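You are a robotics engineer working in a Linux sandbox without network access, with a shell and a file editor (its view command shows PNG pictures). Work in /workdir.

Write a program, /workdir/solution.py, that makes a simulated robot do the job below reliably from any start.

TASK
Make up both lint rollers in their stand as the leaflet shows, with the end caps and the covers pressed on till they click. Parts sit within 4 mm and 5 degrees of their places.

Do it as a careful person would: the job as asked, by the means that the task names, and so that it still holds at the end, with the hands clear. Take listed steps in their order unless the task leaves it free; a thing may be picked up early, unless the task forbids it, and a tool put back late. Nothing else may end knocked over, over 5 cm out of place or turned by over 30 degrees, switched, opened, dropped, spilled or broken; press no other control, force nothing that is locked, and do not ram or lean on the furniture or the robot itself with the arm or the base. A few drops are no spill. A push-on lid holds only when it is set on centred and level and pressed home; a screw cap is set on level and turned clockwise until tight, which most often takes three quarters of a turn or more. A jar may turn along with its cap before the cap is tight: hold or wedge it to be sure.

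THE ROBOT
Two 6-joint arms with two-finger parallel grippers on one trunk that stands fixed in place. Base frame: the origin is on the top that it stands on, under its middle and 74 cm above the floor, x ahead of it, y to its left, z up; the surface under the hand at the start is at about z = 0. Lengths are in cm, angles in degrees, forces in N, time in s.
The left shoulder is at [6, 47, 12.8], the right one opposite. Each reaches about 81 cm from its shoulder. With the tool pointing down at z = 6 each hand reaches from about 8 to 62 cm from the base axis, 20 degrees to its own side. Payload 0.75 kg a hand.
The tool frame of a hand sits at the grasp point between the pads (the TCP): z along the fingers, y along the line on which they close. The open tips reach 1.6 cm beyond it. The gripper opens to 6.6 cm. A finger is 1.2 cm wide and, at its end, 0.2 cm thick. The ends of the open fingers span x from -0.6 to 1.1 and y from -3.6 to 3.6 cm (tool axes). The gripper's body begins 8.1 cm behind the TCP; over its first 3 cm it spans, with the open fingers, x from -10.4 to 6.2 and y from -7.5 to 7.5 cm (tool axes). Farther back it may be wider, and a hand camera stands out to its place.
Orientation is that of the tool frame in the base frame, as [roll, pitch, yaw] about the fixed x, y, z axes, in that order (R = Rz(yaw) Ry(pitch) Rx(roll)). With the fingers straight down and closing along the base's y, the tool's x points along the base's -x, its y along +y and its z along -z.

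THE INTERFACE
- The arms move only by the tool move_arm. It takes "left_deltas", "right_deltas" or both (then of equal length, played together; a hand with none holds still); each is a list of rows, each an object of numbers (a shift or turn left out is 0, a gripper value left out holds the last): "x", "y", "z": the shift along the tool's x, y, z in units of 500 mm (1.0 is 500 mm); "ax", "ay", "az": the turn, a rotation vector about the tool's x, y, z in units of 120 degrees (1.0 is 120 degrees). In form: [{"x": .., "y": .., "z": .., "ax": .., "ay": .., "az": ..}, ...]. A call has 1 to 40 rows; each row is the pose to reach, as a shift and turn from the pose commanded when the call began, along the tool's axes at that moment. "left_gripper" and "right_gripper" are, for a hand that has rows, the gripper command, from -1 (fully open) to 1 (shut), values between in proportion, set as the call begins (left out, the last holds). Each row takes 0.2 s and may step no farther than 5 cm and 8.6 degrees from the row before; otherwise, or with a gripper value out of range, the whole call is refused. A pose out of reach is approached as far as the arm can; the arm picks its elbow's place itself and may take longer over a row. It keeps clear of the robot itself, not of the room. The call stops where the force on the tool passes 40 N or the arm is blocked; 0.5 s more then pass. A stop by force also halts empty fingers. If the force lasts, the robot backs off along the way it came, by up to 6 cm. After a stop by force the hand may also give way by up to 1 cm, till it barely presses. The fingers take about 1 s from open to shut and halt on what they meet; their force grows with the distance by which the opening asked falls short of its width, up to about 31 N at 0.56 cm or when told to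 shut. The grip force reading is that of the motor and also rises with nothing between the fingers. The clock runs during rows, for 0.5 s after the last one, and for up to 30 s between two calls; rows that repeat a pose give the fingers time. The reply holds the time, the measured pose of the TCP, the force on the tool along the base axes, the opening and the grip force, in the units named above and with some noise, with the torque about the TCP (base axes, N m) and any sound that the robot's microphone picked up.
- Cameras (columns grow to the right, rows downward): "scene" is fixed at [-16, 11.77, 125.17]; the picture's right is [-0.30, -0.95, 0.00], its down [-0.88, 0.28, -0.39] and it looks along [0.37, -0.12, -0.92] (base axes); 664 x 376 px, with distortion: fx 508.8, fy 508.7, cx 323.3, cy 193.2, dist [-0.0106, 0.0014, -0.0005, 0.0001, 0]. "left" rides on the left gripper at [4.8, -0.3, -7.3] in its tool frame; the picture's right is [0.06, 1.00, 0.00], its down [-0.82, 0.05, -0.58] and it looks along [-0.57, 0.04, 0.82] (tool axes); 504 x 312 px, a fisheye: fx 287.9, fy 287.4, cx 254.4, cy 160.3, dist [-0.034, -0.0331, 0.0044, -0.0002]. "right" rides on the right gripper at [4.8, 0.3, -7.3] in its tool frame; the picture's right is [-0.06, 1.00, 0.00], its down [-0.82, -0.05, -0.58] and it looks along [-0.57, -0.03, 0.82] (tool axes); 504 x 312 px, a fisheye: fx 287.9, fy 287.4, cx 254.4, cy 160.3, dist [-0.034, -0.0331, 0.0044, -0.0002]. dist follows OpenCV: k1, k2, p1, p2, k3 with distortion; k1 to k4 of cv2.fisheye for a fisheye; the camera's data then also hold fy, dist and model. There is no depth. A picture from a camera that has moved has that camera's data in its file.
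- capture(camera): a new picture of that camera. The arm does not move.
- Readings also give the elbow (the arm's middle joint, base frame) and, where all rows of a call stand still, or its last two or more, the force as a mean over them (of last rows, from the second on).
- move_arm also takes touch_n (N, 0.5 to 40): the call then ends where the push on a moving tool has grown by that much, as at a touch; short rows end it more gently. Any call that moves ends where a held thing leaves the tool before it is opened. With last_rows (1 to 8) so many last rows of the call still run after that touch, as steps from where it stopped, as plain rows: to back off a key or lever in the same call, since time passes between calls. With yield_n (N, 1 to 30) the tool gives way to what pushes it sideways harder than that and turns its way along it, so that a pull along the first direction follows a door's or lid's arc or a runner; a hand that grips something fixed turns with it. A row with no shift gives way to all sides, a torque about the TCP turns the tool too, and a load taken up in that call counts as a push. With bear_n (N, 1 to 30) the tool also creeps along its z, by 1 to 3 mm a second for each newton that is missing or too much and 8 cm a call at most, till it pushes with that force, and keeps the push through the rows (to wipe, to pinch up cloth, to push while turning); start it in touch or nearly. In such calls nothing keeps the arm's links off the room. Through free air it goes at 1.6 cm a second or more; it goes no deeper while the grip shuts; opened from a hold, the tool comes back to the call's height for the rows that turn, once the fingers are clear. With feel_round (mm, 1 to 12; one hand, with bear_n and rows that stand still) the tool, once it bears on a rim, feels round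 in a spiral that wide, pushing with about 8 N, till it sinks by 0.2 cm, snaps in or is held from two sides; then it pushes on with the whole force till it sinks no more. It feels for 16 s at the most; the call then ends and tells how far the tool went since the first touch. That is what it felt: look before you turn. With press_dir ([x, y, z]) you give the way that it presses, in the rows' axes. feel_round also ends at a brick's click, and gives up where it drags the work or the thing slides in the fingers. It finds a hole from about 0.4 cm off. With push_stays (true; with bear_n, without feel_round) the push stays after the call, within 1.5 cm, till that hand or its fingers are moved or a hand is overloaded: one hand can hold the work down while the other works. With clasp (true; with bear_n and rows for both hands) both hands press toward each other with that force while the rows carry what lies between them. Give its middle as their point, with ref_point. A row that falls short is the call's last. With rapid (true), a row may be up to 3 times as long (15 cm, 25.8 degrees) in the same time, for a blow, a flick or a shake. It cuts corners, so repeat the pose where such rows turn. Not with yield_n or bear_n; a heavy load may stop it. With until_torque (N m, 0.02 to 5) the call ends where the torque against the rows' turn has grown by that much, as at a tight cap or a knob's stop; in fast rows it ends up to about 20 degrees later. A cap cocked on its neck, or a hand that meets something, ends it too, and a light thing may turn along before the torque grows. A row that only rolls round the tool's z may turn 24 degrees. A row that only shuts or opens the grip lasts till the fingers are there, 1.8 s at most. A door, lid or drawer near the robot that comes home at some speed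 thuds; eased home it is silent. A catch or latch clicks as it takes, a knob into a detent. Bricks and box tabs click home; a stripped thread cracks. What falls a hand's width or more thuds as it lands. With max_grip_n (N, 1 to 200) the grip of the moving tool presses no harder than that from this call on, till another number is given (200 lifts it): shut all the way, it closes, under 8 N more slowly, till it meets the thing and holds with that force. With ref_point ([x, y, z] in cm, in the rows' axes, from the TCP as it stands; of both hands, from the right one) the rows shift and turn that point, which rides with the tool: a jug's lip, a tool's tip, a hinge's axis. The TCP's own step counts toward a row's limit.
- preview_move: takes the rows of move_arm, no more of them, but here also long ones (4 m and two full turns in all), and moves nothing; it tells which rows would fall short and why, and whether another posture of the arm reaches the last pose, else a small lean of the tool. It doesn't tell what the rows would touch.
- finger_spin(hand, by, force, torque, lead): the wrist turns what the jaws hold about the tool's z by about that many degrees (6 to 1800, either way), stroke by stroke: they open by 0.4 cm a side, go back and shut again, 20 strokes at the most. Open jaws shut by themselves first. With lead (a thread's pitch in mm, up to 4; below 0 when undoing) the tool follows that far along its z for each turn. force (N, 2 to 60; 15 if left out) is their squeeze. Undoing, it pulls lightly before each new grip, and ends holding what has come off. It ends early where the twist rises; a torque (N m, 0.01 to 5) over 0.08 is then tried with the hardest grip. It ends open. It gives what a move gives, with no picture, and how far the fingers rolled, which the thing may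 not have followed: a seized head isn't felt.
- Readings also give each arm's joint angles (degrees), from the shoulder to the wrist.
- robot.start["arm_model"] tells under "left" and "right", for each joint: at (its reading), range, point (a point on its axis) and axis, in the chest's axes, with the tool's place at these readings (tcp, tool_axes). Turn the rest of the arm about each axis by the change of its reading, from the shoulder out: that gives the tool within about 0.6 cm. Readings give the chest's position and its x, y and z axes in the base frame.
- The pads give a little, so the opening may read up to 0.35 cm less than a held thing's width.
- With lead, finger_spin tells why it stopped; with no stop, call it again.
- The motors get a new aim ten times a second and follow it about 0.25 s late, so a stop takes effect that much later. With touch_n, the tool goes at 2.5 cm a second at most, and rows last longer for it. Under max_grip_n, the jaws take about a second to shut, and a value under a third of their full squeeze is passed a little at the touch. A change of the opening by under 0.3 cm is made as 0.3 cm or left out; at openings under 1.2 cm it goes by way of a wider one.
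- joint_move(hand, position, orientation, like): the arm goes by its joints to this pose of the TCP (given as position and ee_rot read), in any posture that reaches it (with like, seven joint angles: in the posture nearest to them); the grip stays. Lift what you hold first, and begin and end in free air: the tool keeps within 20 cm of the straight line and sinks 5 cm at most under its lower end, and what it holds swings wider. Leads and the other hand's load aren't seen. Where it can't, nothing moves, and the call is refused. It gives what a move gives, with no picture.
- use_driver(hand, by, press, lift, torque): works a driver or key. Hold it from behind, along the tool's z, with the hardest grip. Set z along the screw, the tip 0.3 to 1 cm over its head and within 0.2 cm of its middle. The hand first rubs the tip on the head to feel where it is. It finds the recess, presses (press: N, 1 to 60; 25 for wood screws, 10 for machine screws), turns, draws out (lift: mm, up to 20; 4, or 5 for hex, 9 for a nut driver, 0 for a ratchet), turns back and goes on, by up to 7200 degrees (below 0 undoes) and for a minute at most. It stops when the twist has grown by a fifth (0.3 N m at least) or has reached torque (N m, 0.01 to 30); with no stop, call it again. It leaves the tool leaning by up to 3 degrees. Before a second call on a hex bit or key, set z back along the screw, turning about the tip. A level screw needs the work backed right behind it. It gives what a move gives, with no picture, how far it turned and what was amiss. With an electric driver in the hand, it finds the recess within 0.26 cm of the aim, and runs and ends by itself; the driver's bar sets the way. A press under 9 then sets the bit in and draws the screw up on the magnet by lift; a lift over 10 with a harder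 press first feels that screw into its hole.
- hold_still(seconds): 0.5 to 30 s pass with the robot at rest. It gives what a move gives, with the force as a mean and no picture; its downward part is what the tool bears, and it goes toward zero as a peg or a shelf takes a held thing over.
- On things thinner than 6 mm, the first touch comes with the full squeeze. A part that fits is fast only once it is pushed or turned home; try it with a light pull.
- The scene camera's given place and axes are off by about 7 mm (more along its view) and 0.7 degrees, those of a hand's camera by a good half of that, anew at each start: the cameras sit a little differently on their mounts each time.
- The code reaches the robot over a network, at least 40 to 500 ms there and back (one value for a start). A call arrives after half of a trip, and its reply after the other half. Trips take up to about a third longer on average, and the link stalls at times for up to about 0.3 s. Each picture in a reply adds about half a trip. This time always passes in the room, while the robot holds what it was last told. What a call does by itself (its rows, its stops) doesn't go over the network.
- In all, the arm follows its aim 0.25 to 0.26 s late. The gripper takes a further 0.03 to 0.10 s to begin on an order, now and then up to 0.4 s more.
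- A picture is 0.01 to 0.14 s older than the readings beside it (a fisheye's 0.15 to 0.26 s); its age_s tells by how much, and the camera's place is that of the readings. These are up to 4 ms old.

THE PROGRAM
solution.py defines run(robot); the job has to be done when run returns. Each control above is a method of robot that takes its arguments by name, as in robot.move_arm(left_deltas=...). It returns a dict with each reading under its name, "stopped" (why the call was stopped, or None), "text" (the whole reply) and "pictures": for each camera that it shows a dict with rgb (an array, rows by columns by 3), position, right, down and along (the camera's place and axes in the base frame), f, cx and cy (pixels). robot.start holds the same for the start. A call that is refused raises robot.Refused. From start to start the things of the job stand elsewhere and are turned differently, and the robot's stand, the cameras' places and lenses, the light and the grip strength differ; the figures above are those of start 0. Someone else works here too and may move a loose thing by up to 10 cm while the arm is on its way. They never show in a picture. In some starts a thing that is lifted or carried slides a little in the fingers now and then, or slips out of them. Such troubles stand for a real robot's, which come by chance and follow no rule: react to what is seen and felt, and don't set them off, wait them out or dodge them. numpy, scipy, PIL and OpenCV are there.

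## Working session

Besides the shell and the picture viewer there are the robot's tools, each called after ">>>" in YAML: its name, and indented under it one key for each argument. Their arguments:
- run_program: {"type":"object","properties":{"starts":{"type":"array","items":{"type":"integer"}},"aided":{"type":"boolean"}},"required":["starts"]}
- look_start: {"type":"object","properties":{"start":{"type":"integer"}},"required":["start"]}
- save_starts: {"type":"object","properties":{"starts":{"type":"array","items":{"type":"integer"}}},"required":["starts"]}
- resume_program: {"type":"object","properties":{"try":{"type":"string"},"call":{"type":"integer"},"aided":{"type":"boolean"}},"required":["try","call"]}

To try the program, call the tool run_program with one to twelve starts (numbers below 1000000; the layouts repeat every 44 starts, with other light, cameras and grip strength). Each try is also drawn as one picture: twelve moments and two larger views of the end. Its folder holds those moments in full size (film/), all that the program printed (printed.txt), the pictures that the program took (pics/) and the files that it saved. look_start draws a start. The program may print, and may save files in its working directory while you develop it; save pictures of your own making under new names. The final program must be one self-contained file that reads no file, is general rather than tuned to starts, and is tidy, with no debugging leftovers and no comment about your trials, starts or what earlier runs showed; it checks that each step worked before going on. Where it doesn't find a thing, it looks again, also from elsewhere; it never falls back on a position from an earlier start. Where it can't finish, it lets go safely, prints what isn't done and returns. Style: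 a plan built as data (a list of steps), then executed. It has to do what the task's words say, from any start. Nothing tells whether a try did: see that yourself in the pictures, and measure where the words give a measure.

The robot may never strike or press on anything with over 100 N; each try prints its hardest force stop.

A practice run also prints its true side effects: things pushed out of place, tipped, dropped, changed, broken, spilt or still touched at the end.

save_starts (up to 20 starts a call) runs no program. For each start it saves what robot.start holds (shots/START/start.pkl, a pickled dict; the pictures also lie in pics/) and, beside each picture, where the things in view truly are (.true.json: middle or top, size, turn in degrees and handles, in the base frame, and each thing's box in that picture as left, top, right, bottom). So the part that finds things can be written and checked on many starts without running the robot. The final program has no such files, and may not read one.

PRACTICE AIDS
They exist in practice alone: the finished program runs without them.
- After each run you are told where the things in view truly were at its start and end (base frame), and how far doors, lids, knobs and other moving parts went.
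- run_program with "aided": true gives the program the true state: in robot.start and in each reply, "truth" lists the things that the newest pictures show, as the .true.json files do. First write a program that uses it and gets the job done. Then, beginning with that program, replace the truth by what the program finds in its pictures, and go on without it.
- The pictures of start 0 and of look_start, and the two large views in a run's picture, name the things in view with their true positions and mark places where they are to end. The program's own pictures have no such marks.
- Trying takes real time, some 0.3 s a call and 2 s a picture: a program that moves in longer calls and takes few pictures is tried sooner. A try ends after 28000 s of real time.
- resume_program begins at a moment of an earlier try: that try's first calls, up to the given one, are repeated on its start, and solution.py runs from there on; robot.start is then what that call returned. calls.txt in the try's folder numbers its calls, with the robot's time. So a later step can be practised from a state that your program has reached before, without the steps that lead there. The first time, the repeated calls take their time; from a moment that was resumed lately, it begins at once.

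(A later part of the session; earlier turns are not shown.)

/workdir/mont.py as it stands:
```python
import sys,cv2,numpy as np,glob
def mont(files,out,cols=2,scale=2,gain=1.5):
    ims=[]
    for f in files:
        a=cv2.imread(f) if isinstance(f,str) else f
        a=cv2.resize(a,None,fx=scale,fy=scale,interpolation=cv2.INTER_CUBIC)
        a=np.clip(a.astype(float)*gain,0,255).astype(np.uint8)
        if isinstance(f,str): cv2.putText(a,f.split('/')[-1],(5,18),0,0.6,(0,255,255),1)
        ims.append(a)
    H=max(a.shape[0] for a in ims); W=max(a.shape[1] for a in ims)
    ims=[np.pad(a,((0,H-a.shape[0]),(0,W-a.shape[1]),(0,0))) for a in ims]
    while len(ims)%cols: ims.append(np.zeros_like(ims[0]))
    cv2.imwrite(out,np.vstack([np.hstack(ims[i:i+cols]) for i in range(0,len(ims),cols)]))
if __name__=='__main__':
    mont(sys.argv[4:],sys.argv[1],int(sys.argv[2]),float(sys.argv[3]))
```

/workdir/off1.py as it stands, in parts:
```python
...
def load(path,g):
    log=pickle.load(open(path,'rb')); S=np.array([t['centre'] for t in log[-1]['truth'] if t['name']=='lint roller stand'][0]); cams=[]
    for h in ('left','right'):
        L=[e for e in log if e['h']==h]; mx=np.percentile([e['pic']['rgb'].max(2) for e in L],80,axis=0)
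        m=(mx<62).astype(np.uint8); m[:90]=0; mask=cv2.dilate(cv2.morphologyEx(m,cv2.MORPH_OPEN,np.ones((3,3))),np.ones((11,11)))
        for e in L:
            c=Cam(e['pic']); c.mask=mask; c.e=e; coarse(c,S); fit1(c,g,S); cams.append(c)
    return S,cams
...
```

```bash
cd /workdir; d=$(ls -d runs/* | tail -1); echo $d; cat $d/printed.txt; python3 -c "
import pickle
from mont import mont
import cv2
log=pickle.load(open('$d/log.pkl','rb'))
ims=[]
for i,e in enumerate(log):
    a=e['pic']['rgb'][...,::-1].copy(); cv2.putText(a,'%d %s'%(i,e['tag']),(5,25),0,.9,(0,255,255),2); ims.append(a)
mont(ims,'my/a.png',6,.66,1.3)
"
```

```text
runs/008_start2
grip left -1 6.59 0.2 None
grip left 0 3.3 0.2 None
grip left 1 0.0 20.0 None
grip left -1 6.53 0.1 None
grip right 1 2.46 12.5 None
no ik right [26.  0. 26.]
refused right [24.8997421   0.27326516 26.58233608] it found no way there; nothing moved
no ik right [26.  0. 26.]
grip right -1 6.59 0.1 None
no ik right [34.8, 3.0, 22]
grip right 1 0.0 20.6 None
no ik right [26.  0. 26.]
refused left [26.18105321  6.31238357 27.10662156] it found no way there; nothing moved
stopped (left hand): the force on the tool passed its limit at 40 N (the readings are from after the stop) (hand on the other arm); the commanded pose is now the measured one
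refused left [26.85421934  9.34537905 27.74368208] it found no way there; nothing moved
no ik right [26.  0. 26.]
Traceback (most recent call last):
  File "solution.py", line 51, in run
    robot.joint_move(hand='right',position=[float(v) for v in up[0]],orientation=eul(up[1])); cmd['right']=up; line('right',[0,0,-18]); grip('right',-1); line('right',[0,0,18])
    ~~~~~~~~~~~~~~~~^^^^^^^^^^^^^^^^^^^^^^^^^^^^^^^^^^^^^^^^^^^^^^^^^^^^^^^^^^^^^^^^^^^^^^^^
Refused: it found no way there; nothing movedTraceback (most recent call last):
  File "<string>", line 5, in <module>
    log=pickle.load(open('runs/008_start2/log.pkl','rb'))
                    ~~~~^^^^^^^^^^^^^^^^^^^^^^^^^^^^^^^^
FileNotFoundError: [Errno 2] No such file or directory: 'runs/008_start2/log.pkl'
```

View /workdir/my/a.png

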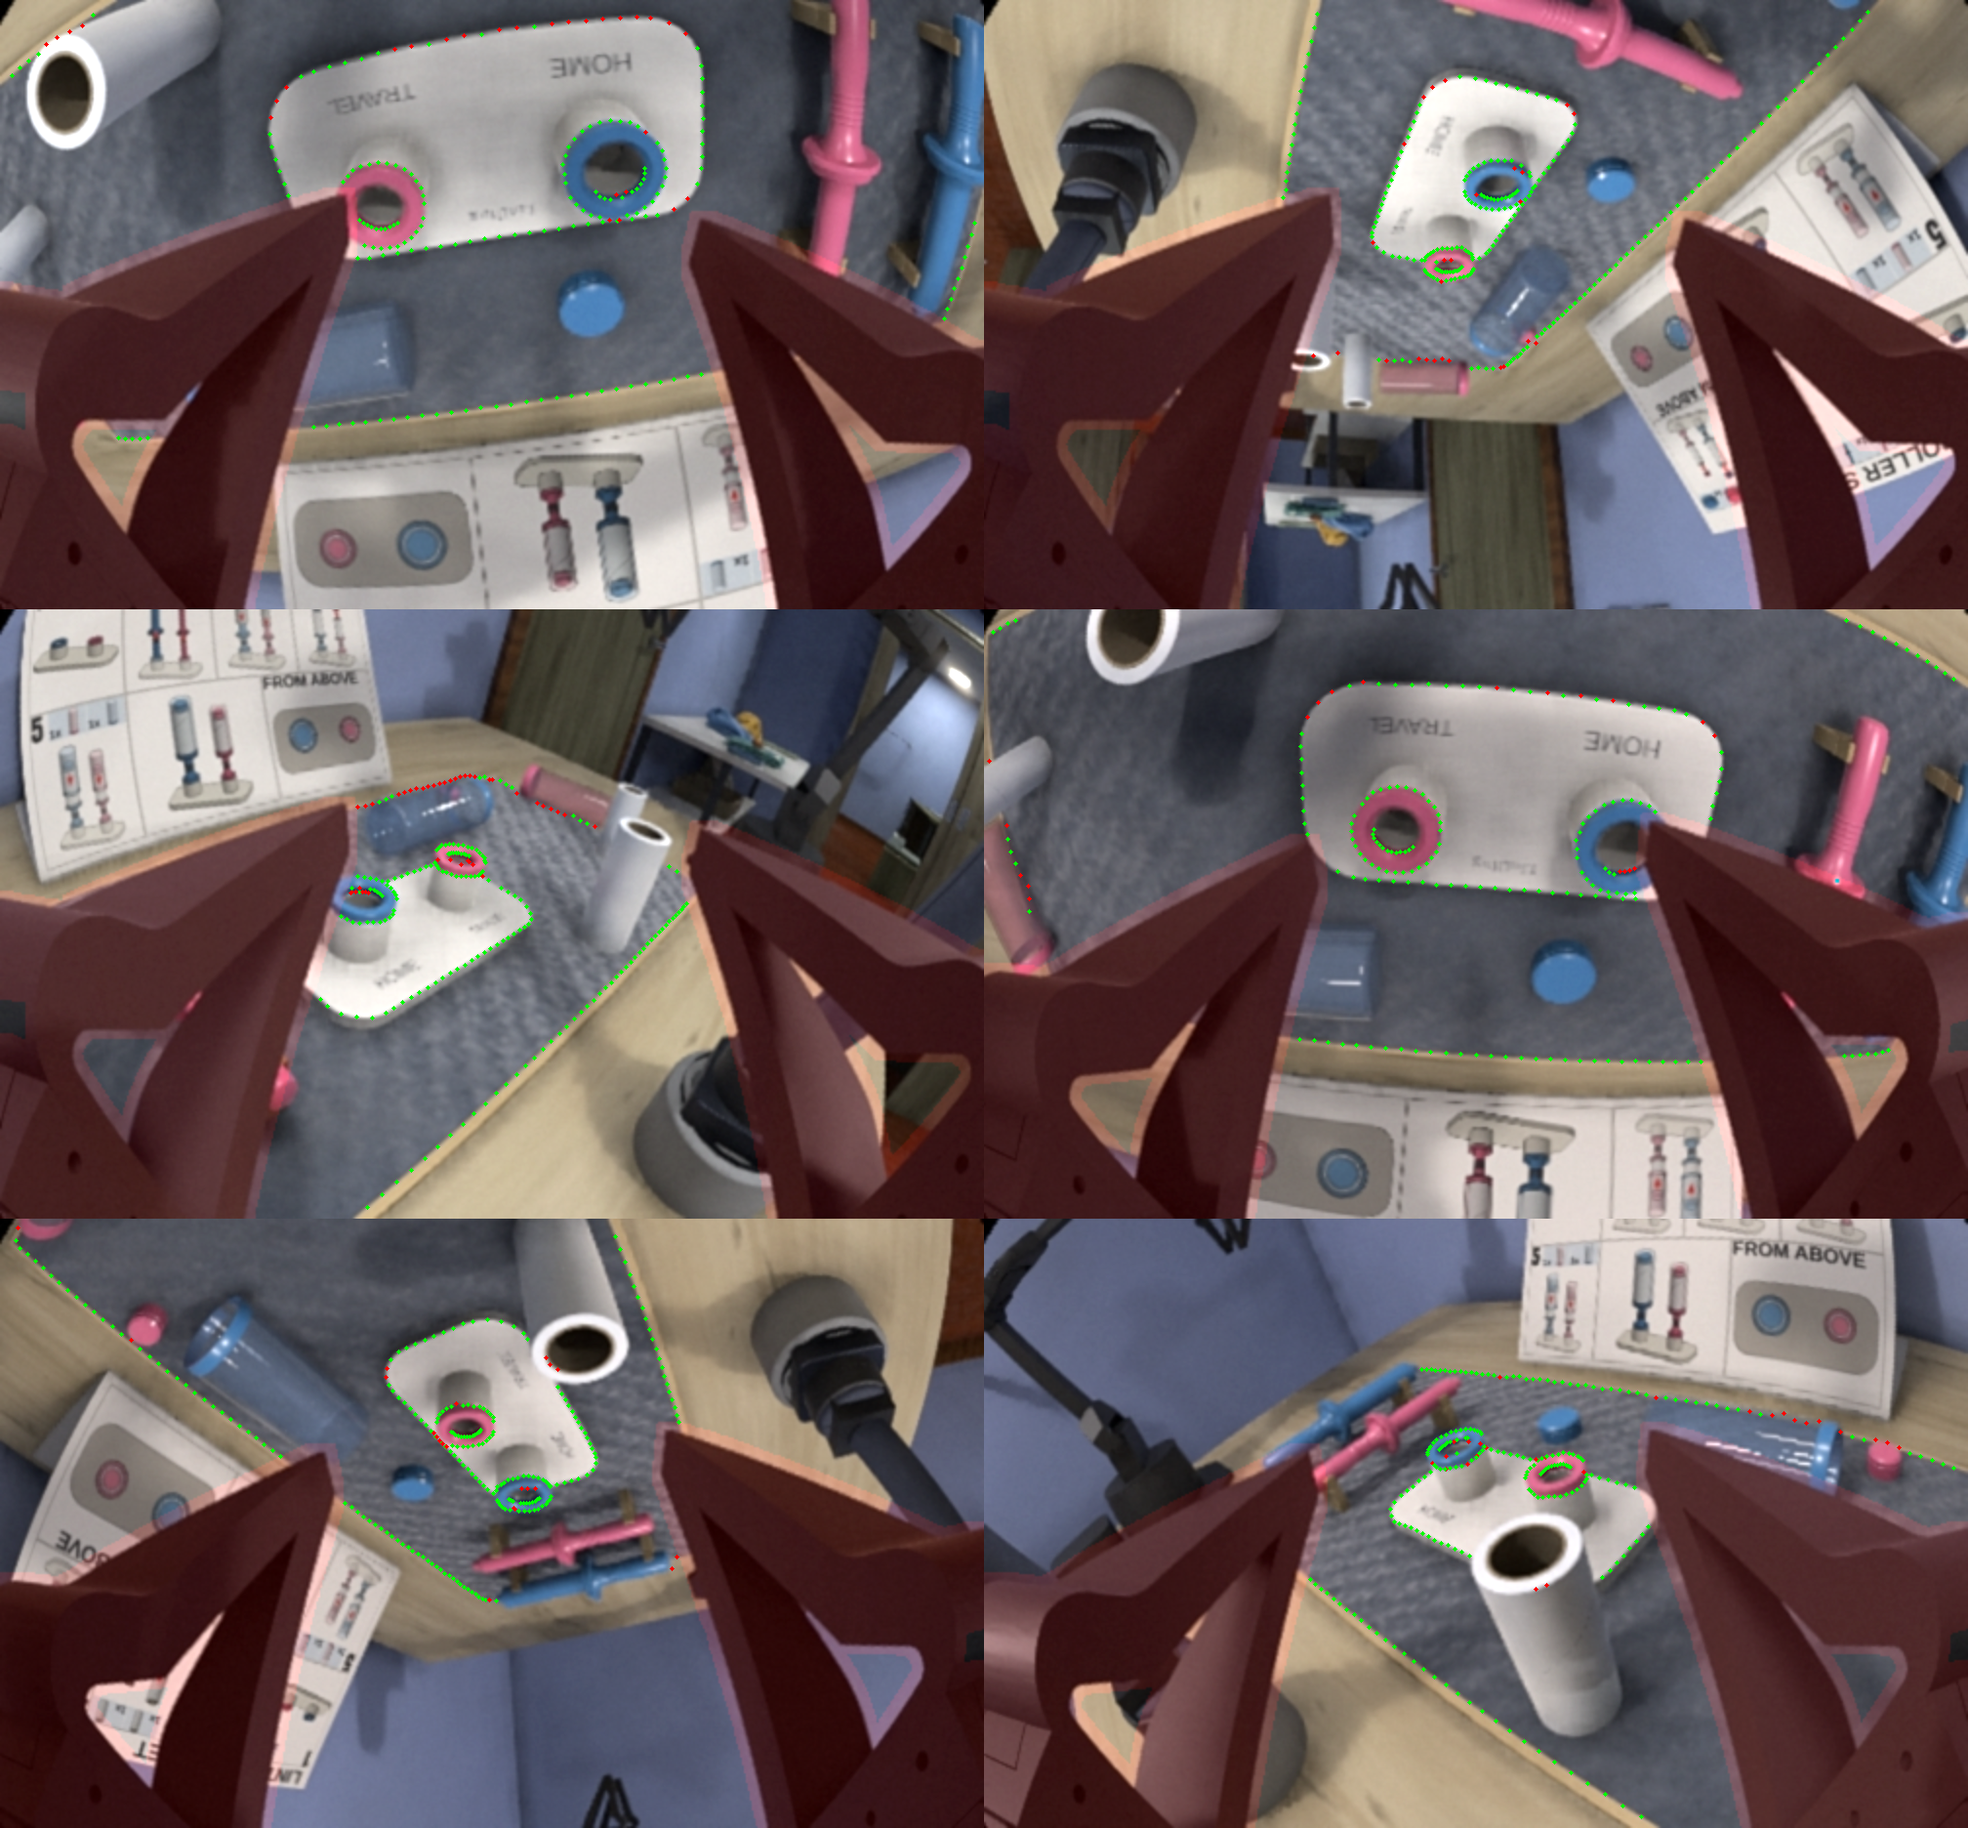

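```bash
cd /workdir; ls; ls runs; ls runs/008_start2/pics | head -100; cat kin.py; cat cam0.py
```

```text
__pycache__
cal2.pkl
cal2.py
cam0.py
col.py
fr.py
fr2.py
g.npy
kin.py
mont.py
my
off1.py
off2.py
off3.py
off4.py
pics
runs
shots
solution.py
start0
tools_truth.py
004_start0
005_start2
006_start2
006_start5
006_start8
007_start2
008_start2
000_left.json
000_left.png
000_right.json
000_right.png
000_scene.json
000_scene.png
004_left.json
004_left.png
008_left.json
008_left.png
012_left.json
012_left.png
015_left.json
015_left.png
019_left.json
019_left.png
022_left.json
022_left.png
026_left.json
026_left.png
029_left.json
029_left.png
033_left.json
033_left.png
036_left.json
036_left.png
041_right.json
041_right.png
044_left.json
044_left.png
048_left.json
048_left.png
051_left.json
051_left.png
055_right.json
055_right.png
058_right.json
058_right.png
062_right.json
062_right.png
065_right.json
065_right.png
069_right.json
069_right.png
072_right.json
072_right.png
076_right.json
076_right.png
081_right.json
081_right.png
084_right.json
084_right.png
092_right.json
092_right.png
101_right.json
101_right.png
105_right.json
105_right.png
109_right.json
109_right.png
113_left.json
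113_left.png
119_left.json
119_left.png
122_left.json
122_left.png
132_right.json
132_right.png
141_right.json
141_right.png
145_right.json
145_right.png
148_right.json
148_right.png
156_left.json
156_left.png
import numpy as np
from scipy.spatial.transform import Rotation as Ro
D=np.radians
def Rx(a): c,s=np.cos(a),np.sin(a); return np.array([[1,0,0],[0,c,-s],[0,s,c]])
def Ry(a): c,s=np.cos(a),np.sin(a); return np.array([[c,0,s],[0,1,0],[-s,0,c]])
def Rz(a): c,s=np.cos(a),np.sin(a); return np.array([[c,-s,0],[s,c,0],[0,0,1]])
SH={'left':np.array([6,47,12.8]),'right':np.array([6,-47,12.8])}
UP=np.array([5.955,0,30.]); FORE=30.; HAND=19.98
LO=D([-175,-104,2,-175,-105,-175]); HI=D([175,70,178,175,126,175])
def sgn(h): s=-1 if h=='left' else 1; return np.array([s,1,1,s,1,s])
def from7(h,q): return D(np.delete(np.array(q,float),2))*sgn(h)
def to7(h,t): return [float(v) for v in np.insert(np.degrees(t*sgn(h)),2,0)]
def fk(h,t,full=False):
    R1=Rz(t[0]); R2=R1@Ry(t[1]); e=SH[h]+R2@UP; R3=R2@Ry(t[2]); w=e+R3[:,2]*FORE
    R4=R3@Rz(t[3]); R5=R4@Ry(t[4]); R=R5@Rz(t[5]); p=w+R[:,2]*HAND
    if full: return p,R,np.array([SH[h],SH[h],e,w,w,w]),np.array([[0,0,1],R1[:,1],R1[:,1],R3[:,2],R4[:,1],R[:,2]])
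    return p,R
def ik(h,p,R,near=None):
    w=p-R[:,2]*HAND-SH[h]; t1=np.arctan2(w[1],w[0]); r=np.hypot(w[0],w[1]); L=np.hypot(UP[0],UP[2]); d=np.hypot(r,w[2])
    c=(d*d-L*L-FORE**2)/(2*L*FORE)
    if abs(c)>1: return []
    b=np.arccos(c); off=np.arctan2(UP[0],UP[2])
    t2=np.arctan2(r,w[2])-np.arctan2(FORE*np.sin(b),L+FORE*c)-off; t3=b+off
    M=(Rz(t1)@Ry(t2+t3)).T@R; out=[]
    for s in (1,-1):
        t5=s*np.arccos(np.clip(M[2,2],-1,1)); t4=np.arctan2(s*M[1,2],s*M[0,2]); t6=np.arctan2(s*M[2,1],-s*M[2,0])
        t=np.array([t1,t2,t3,t4,t5,t6])
        if np.all(t>LO) and np.all(t<HI): out.append(t)
    out.sort(key=lambda t: abs(t[3]) if near is None else np.abs(t-near).sum())
    return out
def tool(az,pitch,roll=0):
    "tool pointing to azimuth az, pitch below horizontal, roll about z (0 = fisheye below)"
    return Rz(D(az))@Ry(D(90+pitch))@Rz(D(roll))
def eul(R): return [float(v) for v in Ro.from_matrix(R).as_euler('xyz',degrees=True)]
def pose(r,h): return np.array(r[h+'_position']),Ro.from_euler('xyz',r[h+'_ee_rot'],degrees=True).as_matrix()
def rv(R): return Ro.from_matrix(R).as_rotvec()
def ex(v): return Ro.from_rotvec(v).as_matrix()
CAMP=np.array([4.8,0,-7.3]); CAMZ=np.array([-.574,0,.819])
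import numpy as np, cv2
from kin import *
class Cam:
    def __init__(s,P):
        s.p=np.array(P['position'],float); R=np.array([P['right'],P['down'],P['along']],float).T
        u,_,v=np.linalg.svd(R); s.R=u@v; s.p0=s.p.copy(); s.R0=s.R.copy()
        s.f=np.array([P['f'],P['fy']]); s.c=np.array([P['cx'],P['cy']]); s.k=np.array(P['dist']); s.fish=P['model']=='fisheye'
        s.img=P['rgb'].astype(np.float32)
    def pix(s,Y):
        if s.fish:
            r=np.hypot(Y[...,0],Y[...,1])+1e-9; t=np.arctan2(r,Y[...,2]); t2=np.minimum(t*t,1.6)
            d=t*(1+t2*(s.k[0]+t2*(s.k[1]+t2*(s.k[2]+t2*s.k[3]))))
            return Y[...,:2]*(d/r)[...,None]*s.f+s.c
        x=Y[...,:2]/Y[...,2:]; r2=(x*x).sum(-1,keepdims=True); k=s.k; xy=x[...,:1]*x[...,1:]
        x=x*(1+k[0]*r2+k[1]*r2*r2)+np.concatenate([2*k[2]*xy+k[3]*(r2+2*x[...,:1]**2),k[2]*(r2+2*x[...,1:]**2)+2*k[3]*xy],-1)
        return x*s.f+s.c
    def proj(s,X): return s.pix((np.asarray(X,float)-s.p)@s.R)
    def ray(s,uv):
        uv=np.asarray(uv,float); sh=uv.shape[:-1]; K=np.array([[s.f[0],0,s.c[0]],[0,s.f[1],s.c[1]],[0,0,1]])
        x=(cv2.fisheye.undistortPoints if s.fish else cv2.undistortPoints)(uv.reshape(-1,1,2),K,s.k).reshape(-1,2)
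        d=np.c_[x,np.ones(len(x))]; d/=np.linalg.norm(d,axis=1,keepdims=True)
        return (d@s.R.T).reshape(*sh,3)
    def at(s,uv):
        uv=uv.astype(np.float32); return cv2.remap(s.img,uv[...,0],uv[...,1],cv2.INTER_CUBIC,borderMode=cv2.BORDER_REPLICATE)
def ortho(c,z,x0,x1,y0,y1,res=0.05):
    X,Y=np.meshgrid(np.arange(x1,x0,-res),np.arange(y1,y0,-res),indexing='ij')
    return np.clip(c.at(c.proj(np.stack([X,Y,0*X+z],-1))),0,255).astype(np.uint8)[...,::-1]
```

```bash
cd /workdir; cat off1.py; cat cal2.py; cat tools_truth.py; cat mont.py
```

```text
from cam0 import *
import pickle,sys
from mont import mont
from scipy.optimize import least_squares
from scipy.sparse import lil_matrix
np.set_printoptions(precision=3,suppress=True,linewidth=200)
def member(c,kind):
    r,g,b=c[...,0]+8,c[...,1]+8,c[...,2]+8
    if kind=='blue': return np.clip(((b-r)/(b+r)-.17)/.2,0,1)
    if kind=='pink': return np.clip(((r-g)/(r+g)-.1)/.17,0,1)*np.clip(((b-g)/(b+g)+.02)/.07,0,1)
    if kind=='wood': return np.clip(((r-b)/(r+b)+.0)/.14,0,1)*np.clip((.16-(r-g)/(r+g))/.05,0,1)
    if kind=='white': return np.log(r+g+b)*1.2*1
def find(cam,uv,n,L,kind):
    s=np.arange(-L-4,L+4.01,.5); t=np.c_[-n[:,1],n[:,0]]
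    G=uv[:,None]+s[None,:,None]*n[:,None]
    P=sum(cam.at(G+k*t[:,None]) for k in (-1,0,1))/3
    m=member(np.clip(P,0,255),kind); sc=m[:,5:-11]-m[:,11:-5]; so=s[8:-8]
    j=np.argmax(sc*(1-.3*(so/L)**2),1); I=np.arange(len(uv)); best=sc[I,j]; j=j+8
    dc=P[I,j-4]-P[I,j+4]; dc/=np.linalg.norm(dc,axis=1,keepdims=True)+1e-9
    q=(P*dc[:,None]).sum(-1); g=np.zeros_like(q); g[:,1:-1]=q[:,:-2]-q[:,2:]
    W=j[:,None]+np.arange(-3,4); k=W[I,np.argmax(g[I[:,None],W],1)]
    W=k[:,None]+np.arange(-3,4); w=g[I[:,None],W]; w=np.maximum(w-.4*w.max(1,keepdims=True),0)+1e-9
    return (w*s[W]).sum(1)/w.sum(1),best>.35
names=['matx','maty','sx','sy','sz','rc','Rb','Rp','zt','zb','yb','yp','rb','rp','zh','ox']
g0=np.array([15.5,35.5,5,10,1.8,2.5,2.1,1.8,5.65,5.2,5,-5,1.2,.9,5.3,0])
def curves(g,S,eye):
    G=dict(zip(names,g)); out=[]
    B=S+[3,0,0]
    for ax,sg in ((0,1),(0,-1),(1,1),(1,-1)):
        hw=(G['matx'],G['maty']); t=np.linspace(-.98,.98,70 if ax==0 else 30)
        X=np.zeros((len(t),3)); X[:,ax]=sg*hw[ax]; X[:,1-ax]=t*hw[1-ax]; X+=B; X[:,2]=.8
        N=np.zeros_like(X); N[:,ax]=-sg; out.append(('wood',X,N))
    P=[];N=[]
    for k,(a,b) in enumerate(((1,1),(-1,1),(-1,-1),(1,-1))):
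        an=(k+np.linspace(0.1,.9,5))*np.pi/2; n=np.c_[np.cos(an),np.sin(an)]
        P.append(n*G['rc']+[a*(G['sx']-G['rc']),b*(G['sy']-G['rc'])]); N.append(n)
    for sg in (1,-1):
        t=np.linspace(-7,7,20); P.append(np.c_[t*0+sg*G['sx'],t]); N.append(np.c_[t*0+sg,t*0])
        t=np.linspace(-2,2,7); P.append(np.c_[t,t*0+sg*G['sy']]); N.append(np.c_[t*0,t*0+sg])
    P=np.vstack(P);N=np.vstack(N); out.append(('white',np.c_[P+S[:2],P[:,0]*0+G['sz']],np.c_[N,N[:,0]*0]))
    an=np.arange(32)*np.pi/16; U=np.c_[np.cos(an),np.sin(an),an*0]
    for kind,R,y,r in (('blue',G['Rb'],G['yb'],G['rb']),('pink',G['Rp'],G['yp'],G['rp'])):
        c=np.array([S[0]+G['ox'],S[1]+y,0]); v=eye-c; near=(U@v>R)
        out.append((kind,c+U*R+np.where(near,G['zb'],G['zt'])[:,None]*[0,0,1],U))
        far=U@v<-.3*np.hypot(v[0],v[1])
        out.append((kind,(c+U*r+[0,0,G['zh']])[far],-U[far]))
    return out
def allpts(g,S,eye): return np.vstack([c[1] for c in curves(g,S,eye)])
def measure(c,g,S,L):
    M=[];o=0; c.eye=c.p.copy()
    for kind,X,N in curves(g,S,c.eye):
        if len(X)==0: continue
        uv=c.proj(X); T=np.cross(N,[0,0,1]); t=c.proj(X+.05*T)-uv; n=np.c_[-t[:,1],t[:,0]]; n/=np.linalg.norm(n,axis=1,keepdims=True)
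        n*=np.sign((n*(c.proj(X+.05*N)-uv)).sum(1))[:,None]
        H,W=c.img.shape[:2]; ok=(uv[:,0]>4)&(uv[:,0]<W-5)&(uv[:,1]>4)&(uv[:,1]<H-5)&(((X-c.p)@c.R[:,2])>1)
        d,good=find(c,uv,n,L,kind); m=uv+d[:,None]*n
        ok&=good&(c.mask[np.clip(m[:,1],0,H-1).astype(int),np.clip(m[:,0],0,W-1).astype(int)]==0)
        M.append(np.c_[o+np.nonzero(ok)[0],m[ok],n[ok]]); o+=len(X)
    c.M=np.vstack(M)
def setp(c,x): c.x=x; c.R=ex(x[:3])@c.R0; c.p=c.p0+x[3:]
def res(c,X): return ((c.proj(X[c.M[:,0].astype(int)])-c.M[:,1:3])*c.M[:,3:5]).sum(1)
def fit1(c,g,S,Ls=(14,10,6,4,3)):
    for L in Ls:
        measure(c,g,S,L); X=allpts(g,S,c.eye)
        def f(x): setp(c,x); return np.r_[res(c,X),x[:3]/.1,x[3:]/(1 if L>5 else 3)]
        setp(c,least_squares(f,c.x,loss='cauchy',f_scale=max(L/5,.5)).x)
def coarse(c,S):
    best=None; sc=[]
    maps={k:cv2.GaussianBlur(member(c.img,k).astype(np.float32),(0,0),2) for k in ('blue','pink')}
    lum=np.log(c.img.sum(2)+24); maps['white']=cv2.GaussianBlur(np.clip(lum-np.median(lum[c.mask==0]),0,.6)*(1-member(c.img,'wood'))*(1-maps['blue'])*(1-maps['pink']),(0,0),2)
    an=np.arange(16)*np.pi/8; U=np.c_[np.cos(an),np.sin(an),an*0]
    A=[('blue',S*[1,1,0]+[0,5,5.6]+1.7*U),('pink',S*[1,1,0]+[0,-5,5.6]+1.4*U),('white',S*[1,1,0]+[0,0,1.8]+U*[4.3,9,0])]
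    for a in np.arange(-9,9.1,.75):
        for b in np.arange(-9,9.1,.75):
            x=np.r_[c.R0[:,0]*D(a)+c.R0[:,1]*D(b),0,0,0]; setp(c,x); v=0
            for k,X in A:
                u=c.proj(X).astype(np.float32); v+=cv2.remap(maps[k],u[None,:,0],u[None,:,1],cv2.INTER_LINEAR).mean()
            if best is None or v>best[0]: best=(v,x)
    setp(c,best[1])
def load(path,g):
    log=pickle.load(open(path,'rb')); S=np.array([t['centre'] for t in log[-1]['truth'] if t['name']=='lint roller stand'][0]); cams=[]
    for h in ('left','right'):
        L=[e for e in log if e['h']==h]; mx=np.percentile([e['pic']['rgb'].max(2) for e in L],80,axis=0)
        m=(mx<62).astype(np.uint8); m[:90]=0; mask=cv2.dilate(cv2.morphologyEx(m,cv2.MORPH_OPEN,np.ones((3,3))),np.ones((11,11)))
        for e in L:
            c=Cam(e['pic']); c.mask=mask; c.e=e; coarse(c,S); fit1(c,g,S); cams.append(c)
    return S,cams
def draw(cams,g,S):
    ims=[]
    for c in cams:
        im=np.clip(c.img,0,255).astype(np.uint8)[...,::-1].copy(); im[c.mask>0,2]+=30; im=cv2.resize(im,None,fx=2,fy=2)
        r=res(c,allpts(g,S,c.eye))
        for m,e in zip(c.M,r): cv2.circle(im,(int(m[1]*2+1),int(m[2]*2+1)),2,(0,255,0) if abs(e)<.7 else (0,0,255),-1)
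        ims.append(im)
    return ims
if __name__=='__main__':
    g=g0.copy(); S,cams=load('runs/005_start2/log.pkl',g)
    free=[i for i,n in enumerate(names) if n not in ('sy',)]
    for it in range(5):
        H=np.eye(len(g))*1; b=np.zeros(len(g)); H[3,3]=1e9
        for c in cams:
            X=allpts(g,S,c.eye); r=res(c,X); w=1/(1+(r/.5)**2); x=c.x.copy()
            Jg=np.array([(res(c,allpts(g+1e-4*np.eye(len(g))[k],S,c.eye))-r)/1e-4 if len(allpts(g+1e-4*np.eye(len(g))[k],S,c.eye))==len(X) else r*0 for k in range(len(g))]).T
            Jx=[]
            for k in range(6): setp(c,x+1e-5*np.eye(6)[k]); Jx.append((res(c,X)-r)/1e-5)
            setp(c,x); Jx=np.array(Jx).T; A=Jx.T@(w[:,None]*Jx)+np.eye(6)*.1; B=Jg.T@(w[:,None]*Jx)@np.linalg.inv(A)
            H+=Jg.T@(w[:,None]*Jg)-B@Jx.T@(w[:,None]*Jg); b+=Jg.T@(w*r)-B@Jx.T@(w*r)
        g=g-np.linalg.solve(H,b)
        for c in cams: fit1(c,g,S,(6,3,3))
        print({n:round(float(v),3) for n,v in zip(names,g)},np.median([np.median(abs(res(c,allpts(g,S,c.eye)))) for c in cams]))
    np.save('g.npy',g)
    for i,c in enumerate(cams): print(i,c.e['h'],c.e['tag'],np.degrees(c.x[:3]),c.x[3:],len(c.M),'%.2f'%np.median(abs(res(c,allpts(g,S,c.eye)))))
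    mont(draw([cams[i] for i in (1,7,13,30,36,41)],g,S),'my/a.png',2,1,1.2)
from kin import *
X={'left':np.r_[D([-1.429,-0.288,0.14,4.331,0.111,1.74]),0.167,-0.373,-0.078,D([0.302,0.047]),0.115,-0.468,-0.356,D([-0.019,0.078,0.099])],
   'right':np.r_[D([-0.458,0.298,-0.177,1.268,1.722,0.173]),0.484,-0.088,-0.135,D([0.218,-0.269]),0.619,-0.018,-0.714,D([-0.588,-0.099,0.011])]}
PM={'left':np.array([4.775,-.29,-7.308]),'right':np.array([4.774,.292,-7.293])}
def tfk(h,q):
    x=X[h]; p,R=fk(h,q+x[:6]); B=ex(np.r_[x[9:11],0]); return SH[h]+B@(p-SH[h])+x[6:9],B@R
def tik(h,p,R,near=None):
    x=X[h]; B=ex(np.r_[x[9:11],0]); return [t-x[:6] for t in ik(h,SH[h]+B.T@(np.array(p,float)-x[6:9]-SH[h]),B.T@R,near)]
def qof(r,h): return ik(h,*pose(r,h),near=from7(h,r[h+'_joint angles']))[0]
def truecam(e):
    from cam0 import Cam
    h=e['h']; c=Cam(e['pic']); p0,R0=pose(e['r'],h); p,R=tfk(h,qof(e['r'],h)); x=X[h]
    c.p=p+R@(PM[h]+x[11:14]); c.R=R@ex(x[14:17])@R0.T@c.R0; c.p0,c.R0=c.p.copy(),c.R.copy(); c.e=e; return c
import json,pickle,numpy as np,glob
def truth(s):
    T={}
    for c in ['left','right','scene']:
        try:
            for t in json.load(open(f'/workdir/shots/{s}/pics/000_{c}.true.json'))['things']: T[t['name']]=t
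        except FileNotFoundError: pass
    return T
def start(s): return pickle.load(open(f'/workdir/shots/{s}/start.pkl','rb'))
import sys,cv2,numpy as np,glob
def mont(files,out,cols=2,scale=2,gain=1.5):
    ims=[]
    for f in files:
        a=cv2.imread(f) if isinstance(f,str) else f
        a=cv2.resize(a,None,fx=scale,fy=scale,interpolation=cv2.INTER_CUBIC)
        a=np.clip(a.astype(float)*gain,0,255).astype(np.uint8)
        if isinstance(f,str): cv2.putText(a,f.split('/')[-1],(5,18),0,0.6,(0,255,255),1)
        ims.append(a)
    H=max(a.shape[0] for a in ims); W=max(a.shape[1] for a in ims)
    ims=[np.pad(a,((0,H-a.shape[0]),(0,W-a.shape[1]),(0,0))) for a in ims]
    while len(ims)%cols: ims.append(np.zeros_like(ims[0]))
    cv2.imwrite(out,np.vstack([np.hstack(ims[i:i+cols]) for i in range(0,len(ims),cols)]))
if __name__=='__main__':
    mont(sys.argv[4:],sys.argv[1],int(sys.argv[2]),float(sys.argv[3]))
```

```bash
cd /workdir; P=runs/008_start2/pics; python3 mont.py my/a.png 3 1.3 $P/004_left.png $P/008_left.png $P/012_left.png $P/015_left.png $P/019_left.png $P/022_left.png $P/026_left.png $P/029_left.png $P/033_left.png $P/036_left.png $P/041_right.png $P/044_left.png; python3 mont.py my/b.png 3 1.3 $P/048_left.png $P/051_left.png $P/055_right.png $P/058_right.png $P/062_right.png $P/065_right.png $P/069_right.png $P/072_right.png $P/076_right.png $P/081_right.png $P/084_right.png $P/092_right.png; cat runs/008_start2/calls.txt | head -120 | cut -c1-200
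```

```text
1 1.8 s joint_move
2 3.6 s joint_move
3 5.0 s hold_still
4 5.2 s capture
5 6.4 s joint_move
6 7.7 s hold_still
7 8.0 s capture
8 9.1 s joint_move
9 10.5 s hold_still
10 10.7 s capture
11 11.9 s joint_move
12 13.2 s hold_still
13 13.5 s capture
14 14.7 s joint_move
15 16.0 s hold_still
16 16.2 s capture
17 17.9 s joint_move
18 19.2 s hold_still
19 19.5 s capture
20 20.6 s joint_move
21 22.0 s hold_still
22 22.2 s capture
23 23.4 s joint_move
24 24.7 s hold_still
25 24.9 s capture
26 26.1 s joint_move
27 27.5 s hold_still
28 27.7 s capture
29 28.9 s joint_move
30 30.3 s hold_still
31 30.5 s capture
32 32.1 s joint_move
33 34.4 s joint_move
34 35.8 s hold_still
35 36.0 s capture
36 37.1 s move_arm
37 38.4 s hold_still
38 38.6 s capture
39 40.1 s move_arm
40 41.4 s hold_still
41 41.6 s capture
42 43.1 s move_arm
43 44.4 s hold_still
44 44.6 s capture
45 45.7 s joint_move
46 47.0 s hold_still
47 47.2 s capture
48 48.8 s joint_move
49 50.2 s hold_still
50 50.4 s capture
51 52.0 s joint_move
52 53.3 s hold_still
53 53.6 s capture
54 55.2 s joint_move
55 56.5 s hold_still
56 56.8 s capture
57 60.1 s joint_move
58 61.4 s hold_still
59 61.6 s capture
60 63.3 s joint_move
61 64.6 s hold_still
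62 64.8 s capture
63 66.5 s joint_move
64 67.8 s hold_still
65 68.0 s capture
66 69.9 s move_arm
67 71.4 s joint_move
68 72.7 s hold_still
69 72.9 s capture
70 75.1 s joint_move
71 76.4 s hold_still
72 76.7 s capture
73 78.0 s joint_move
74 80.2 s joint_move
75 81.4 s joint_move
76 83.4 s move_arm
77 84.7 s hold_still
78 84.9 s capture
79 86.3 s hold_still
80 88.0 s move_arm
81 89.2 s hold_still
82 90.4 s move_arm
83 91.6 s hold_still
84 92.8 s move_arm
85 94.1 s hold_still
86 94.3 s capture
87 97.2 s move_arm
88 98.5 s hold_still
89 98.8 s capture
90 102.0 s move_arm
91 103.3 s hold_still
92 103.6 s capture
93 107.1 s joint_move
94 108.5 s hold_still
95 108.7 s capture
96 112.7 s joint_move
97 117.1 s joint_move
98 118.4 s hold_still
99 118.6 s capture
100 120.2 s joint_move
101 121.6 s hold_still
102 121.8 s capture
103 125.5 s joint_move
104 126.4 s joint_move
105 129.6 s move_arm
106 131.9 s move_arm
107 135.1 s move_arm
108 137.0 s move_arm
109 138.4 s hold_still
110 138.6 s capture
111 139.9 s hold_still
112 144.1 s move_arm
113 145.3 s hold_still
114 146.5 s move_arm
115 147.7 s hold_still
116 149.1 s move_arm
117 150.4 s hold_still
118 150.6 s capture
119 154.5 s move_arm
120 155.8 s hold_still
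```

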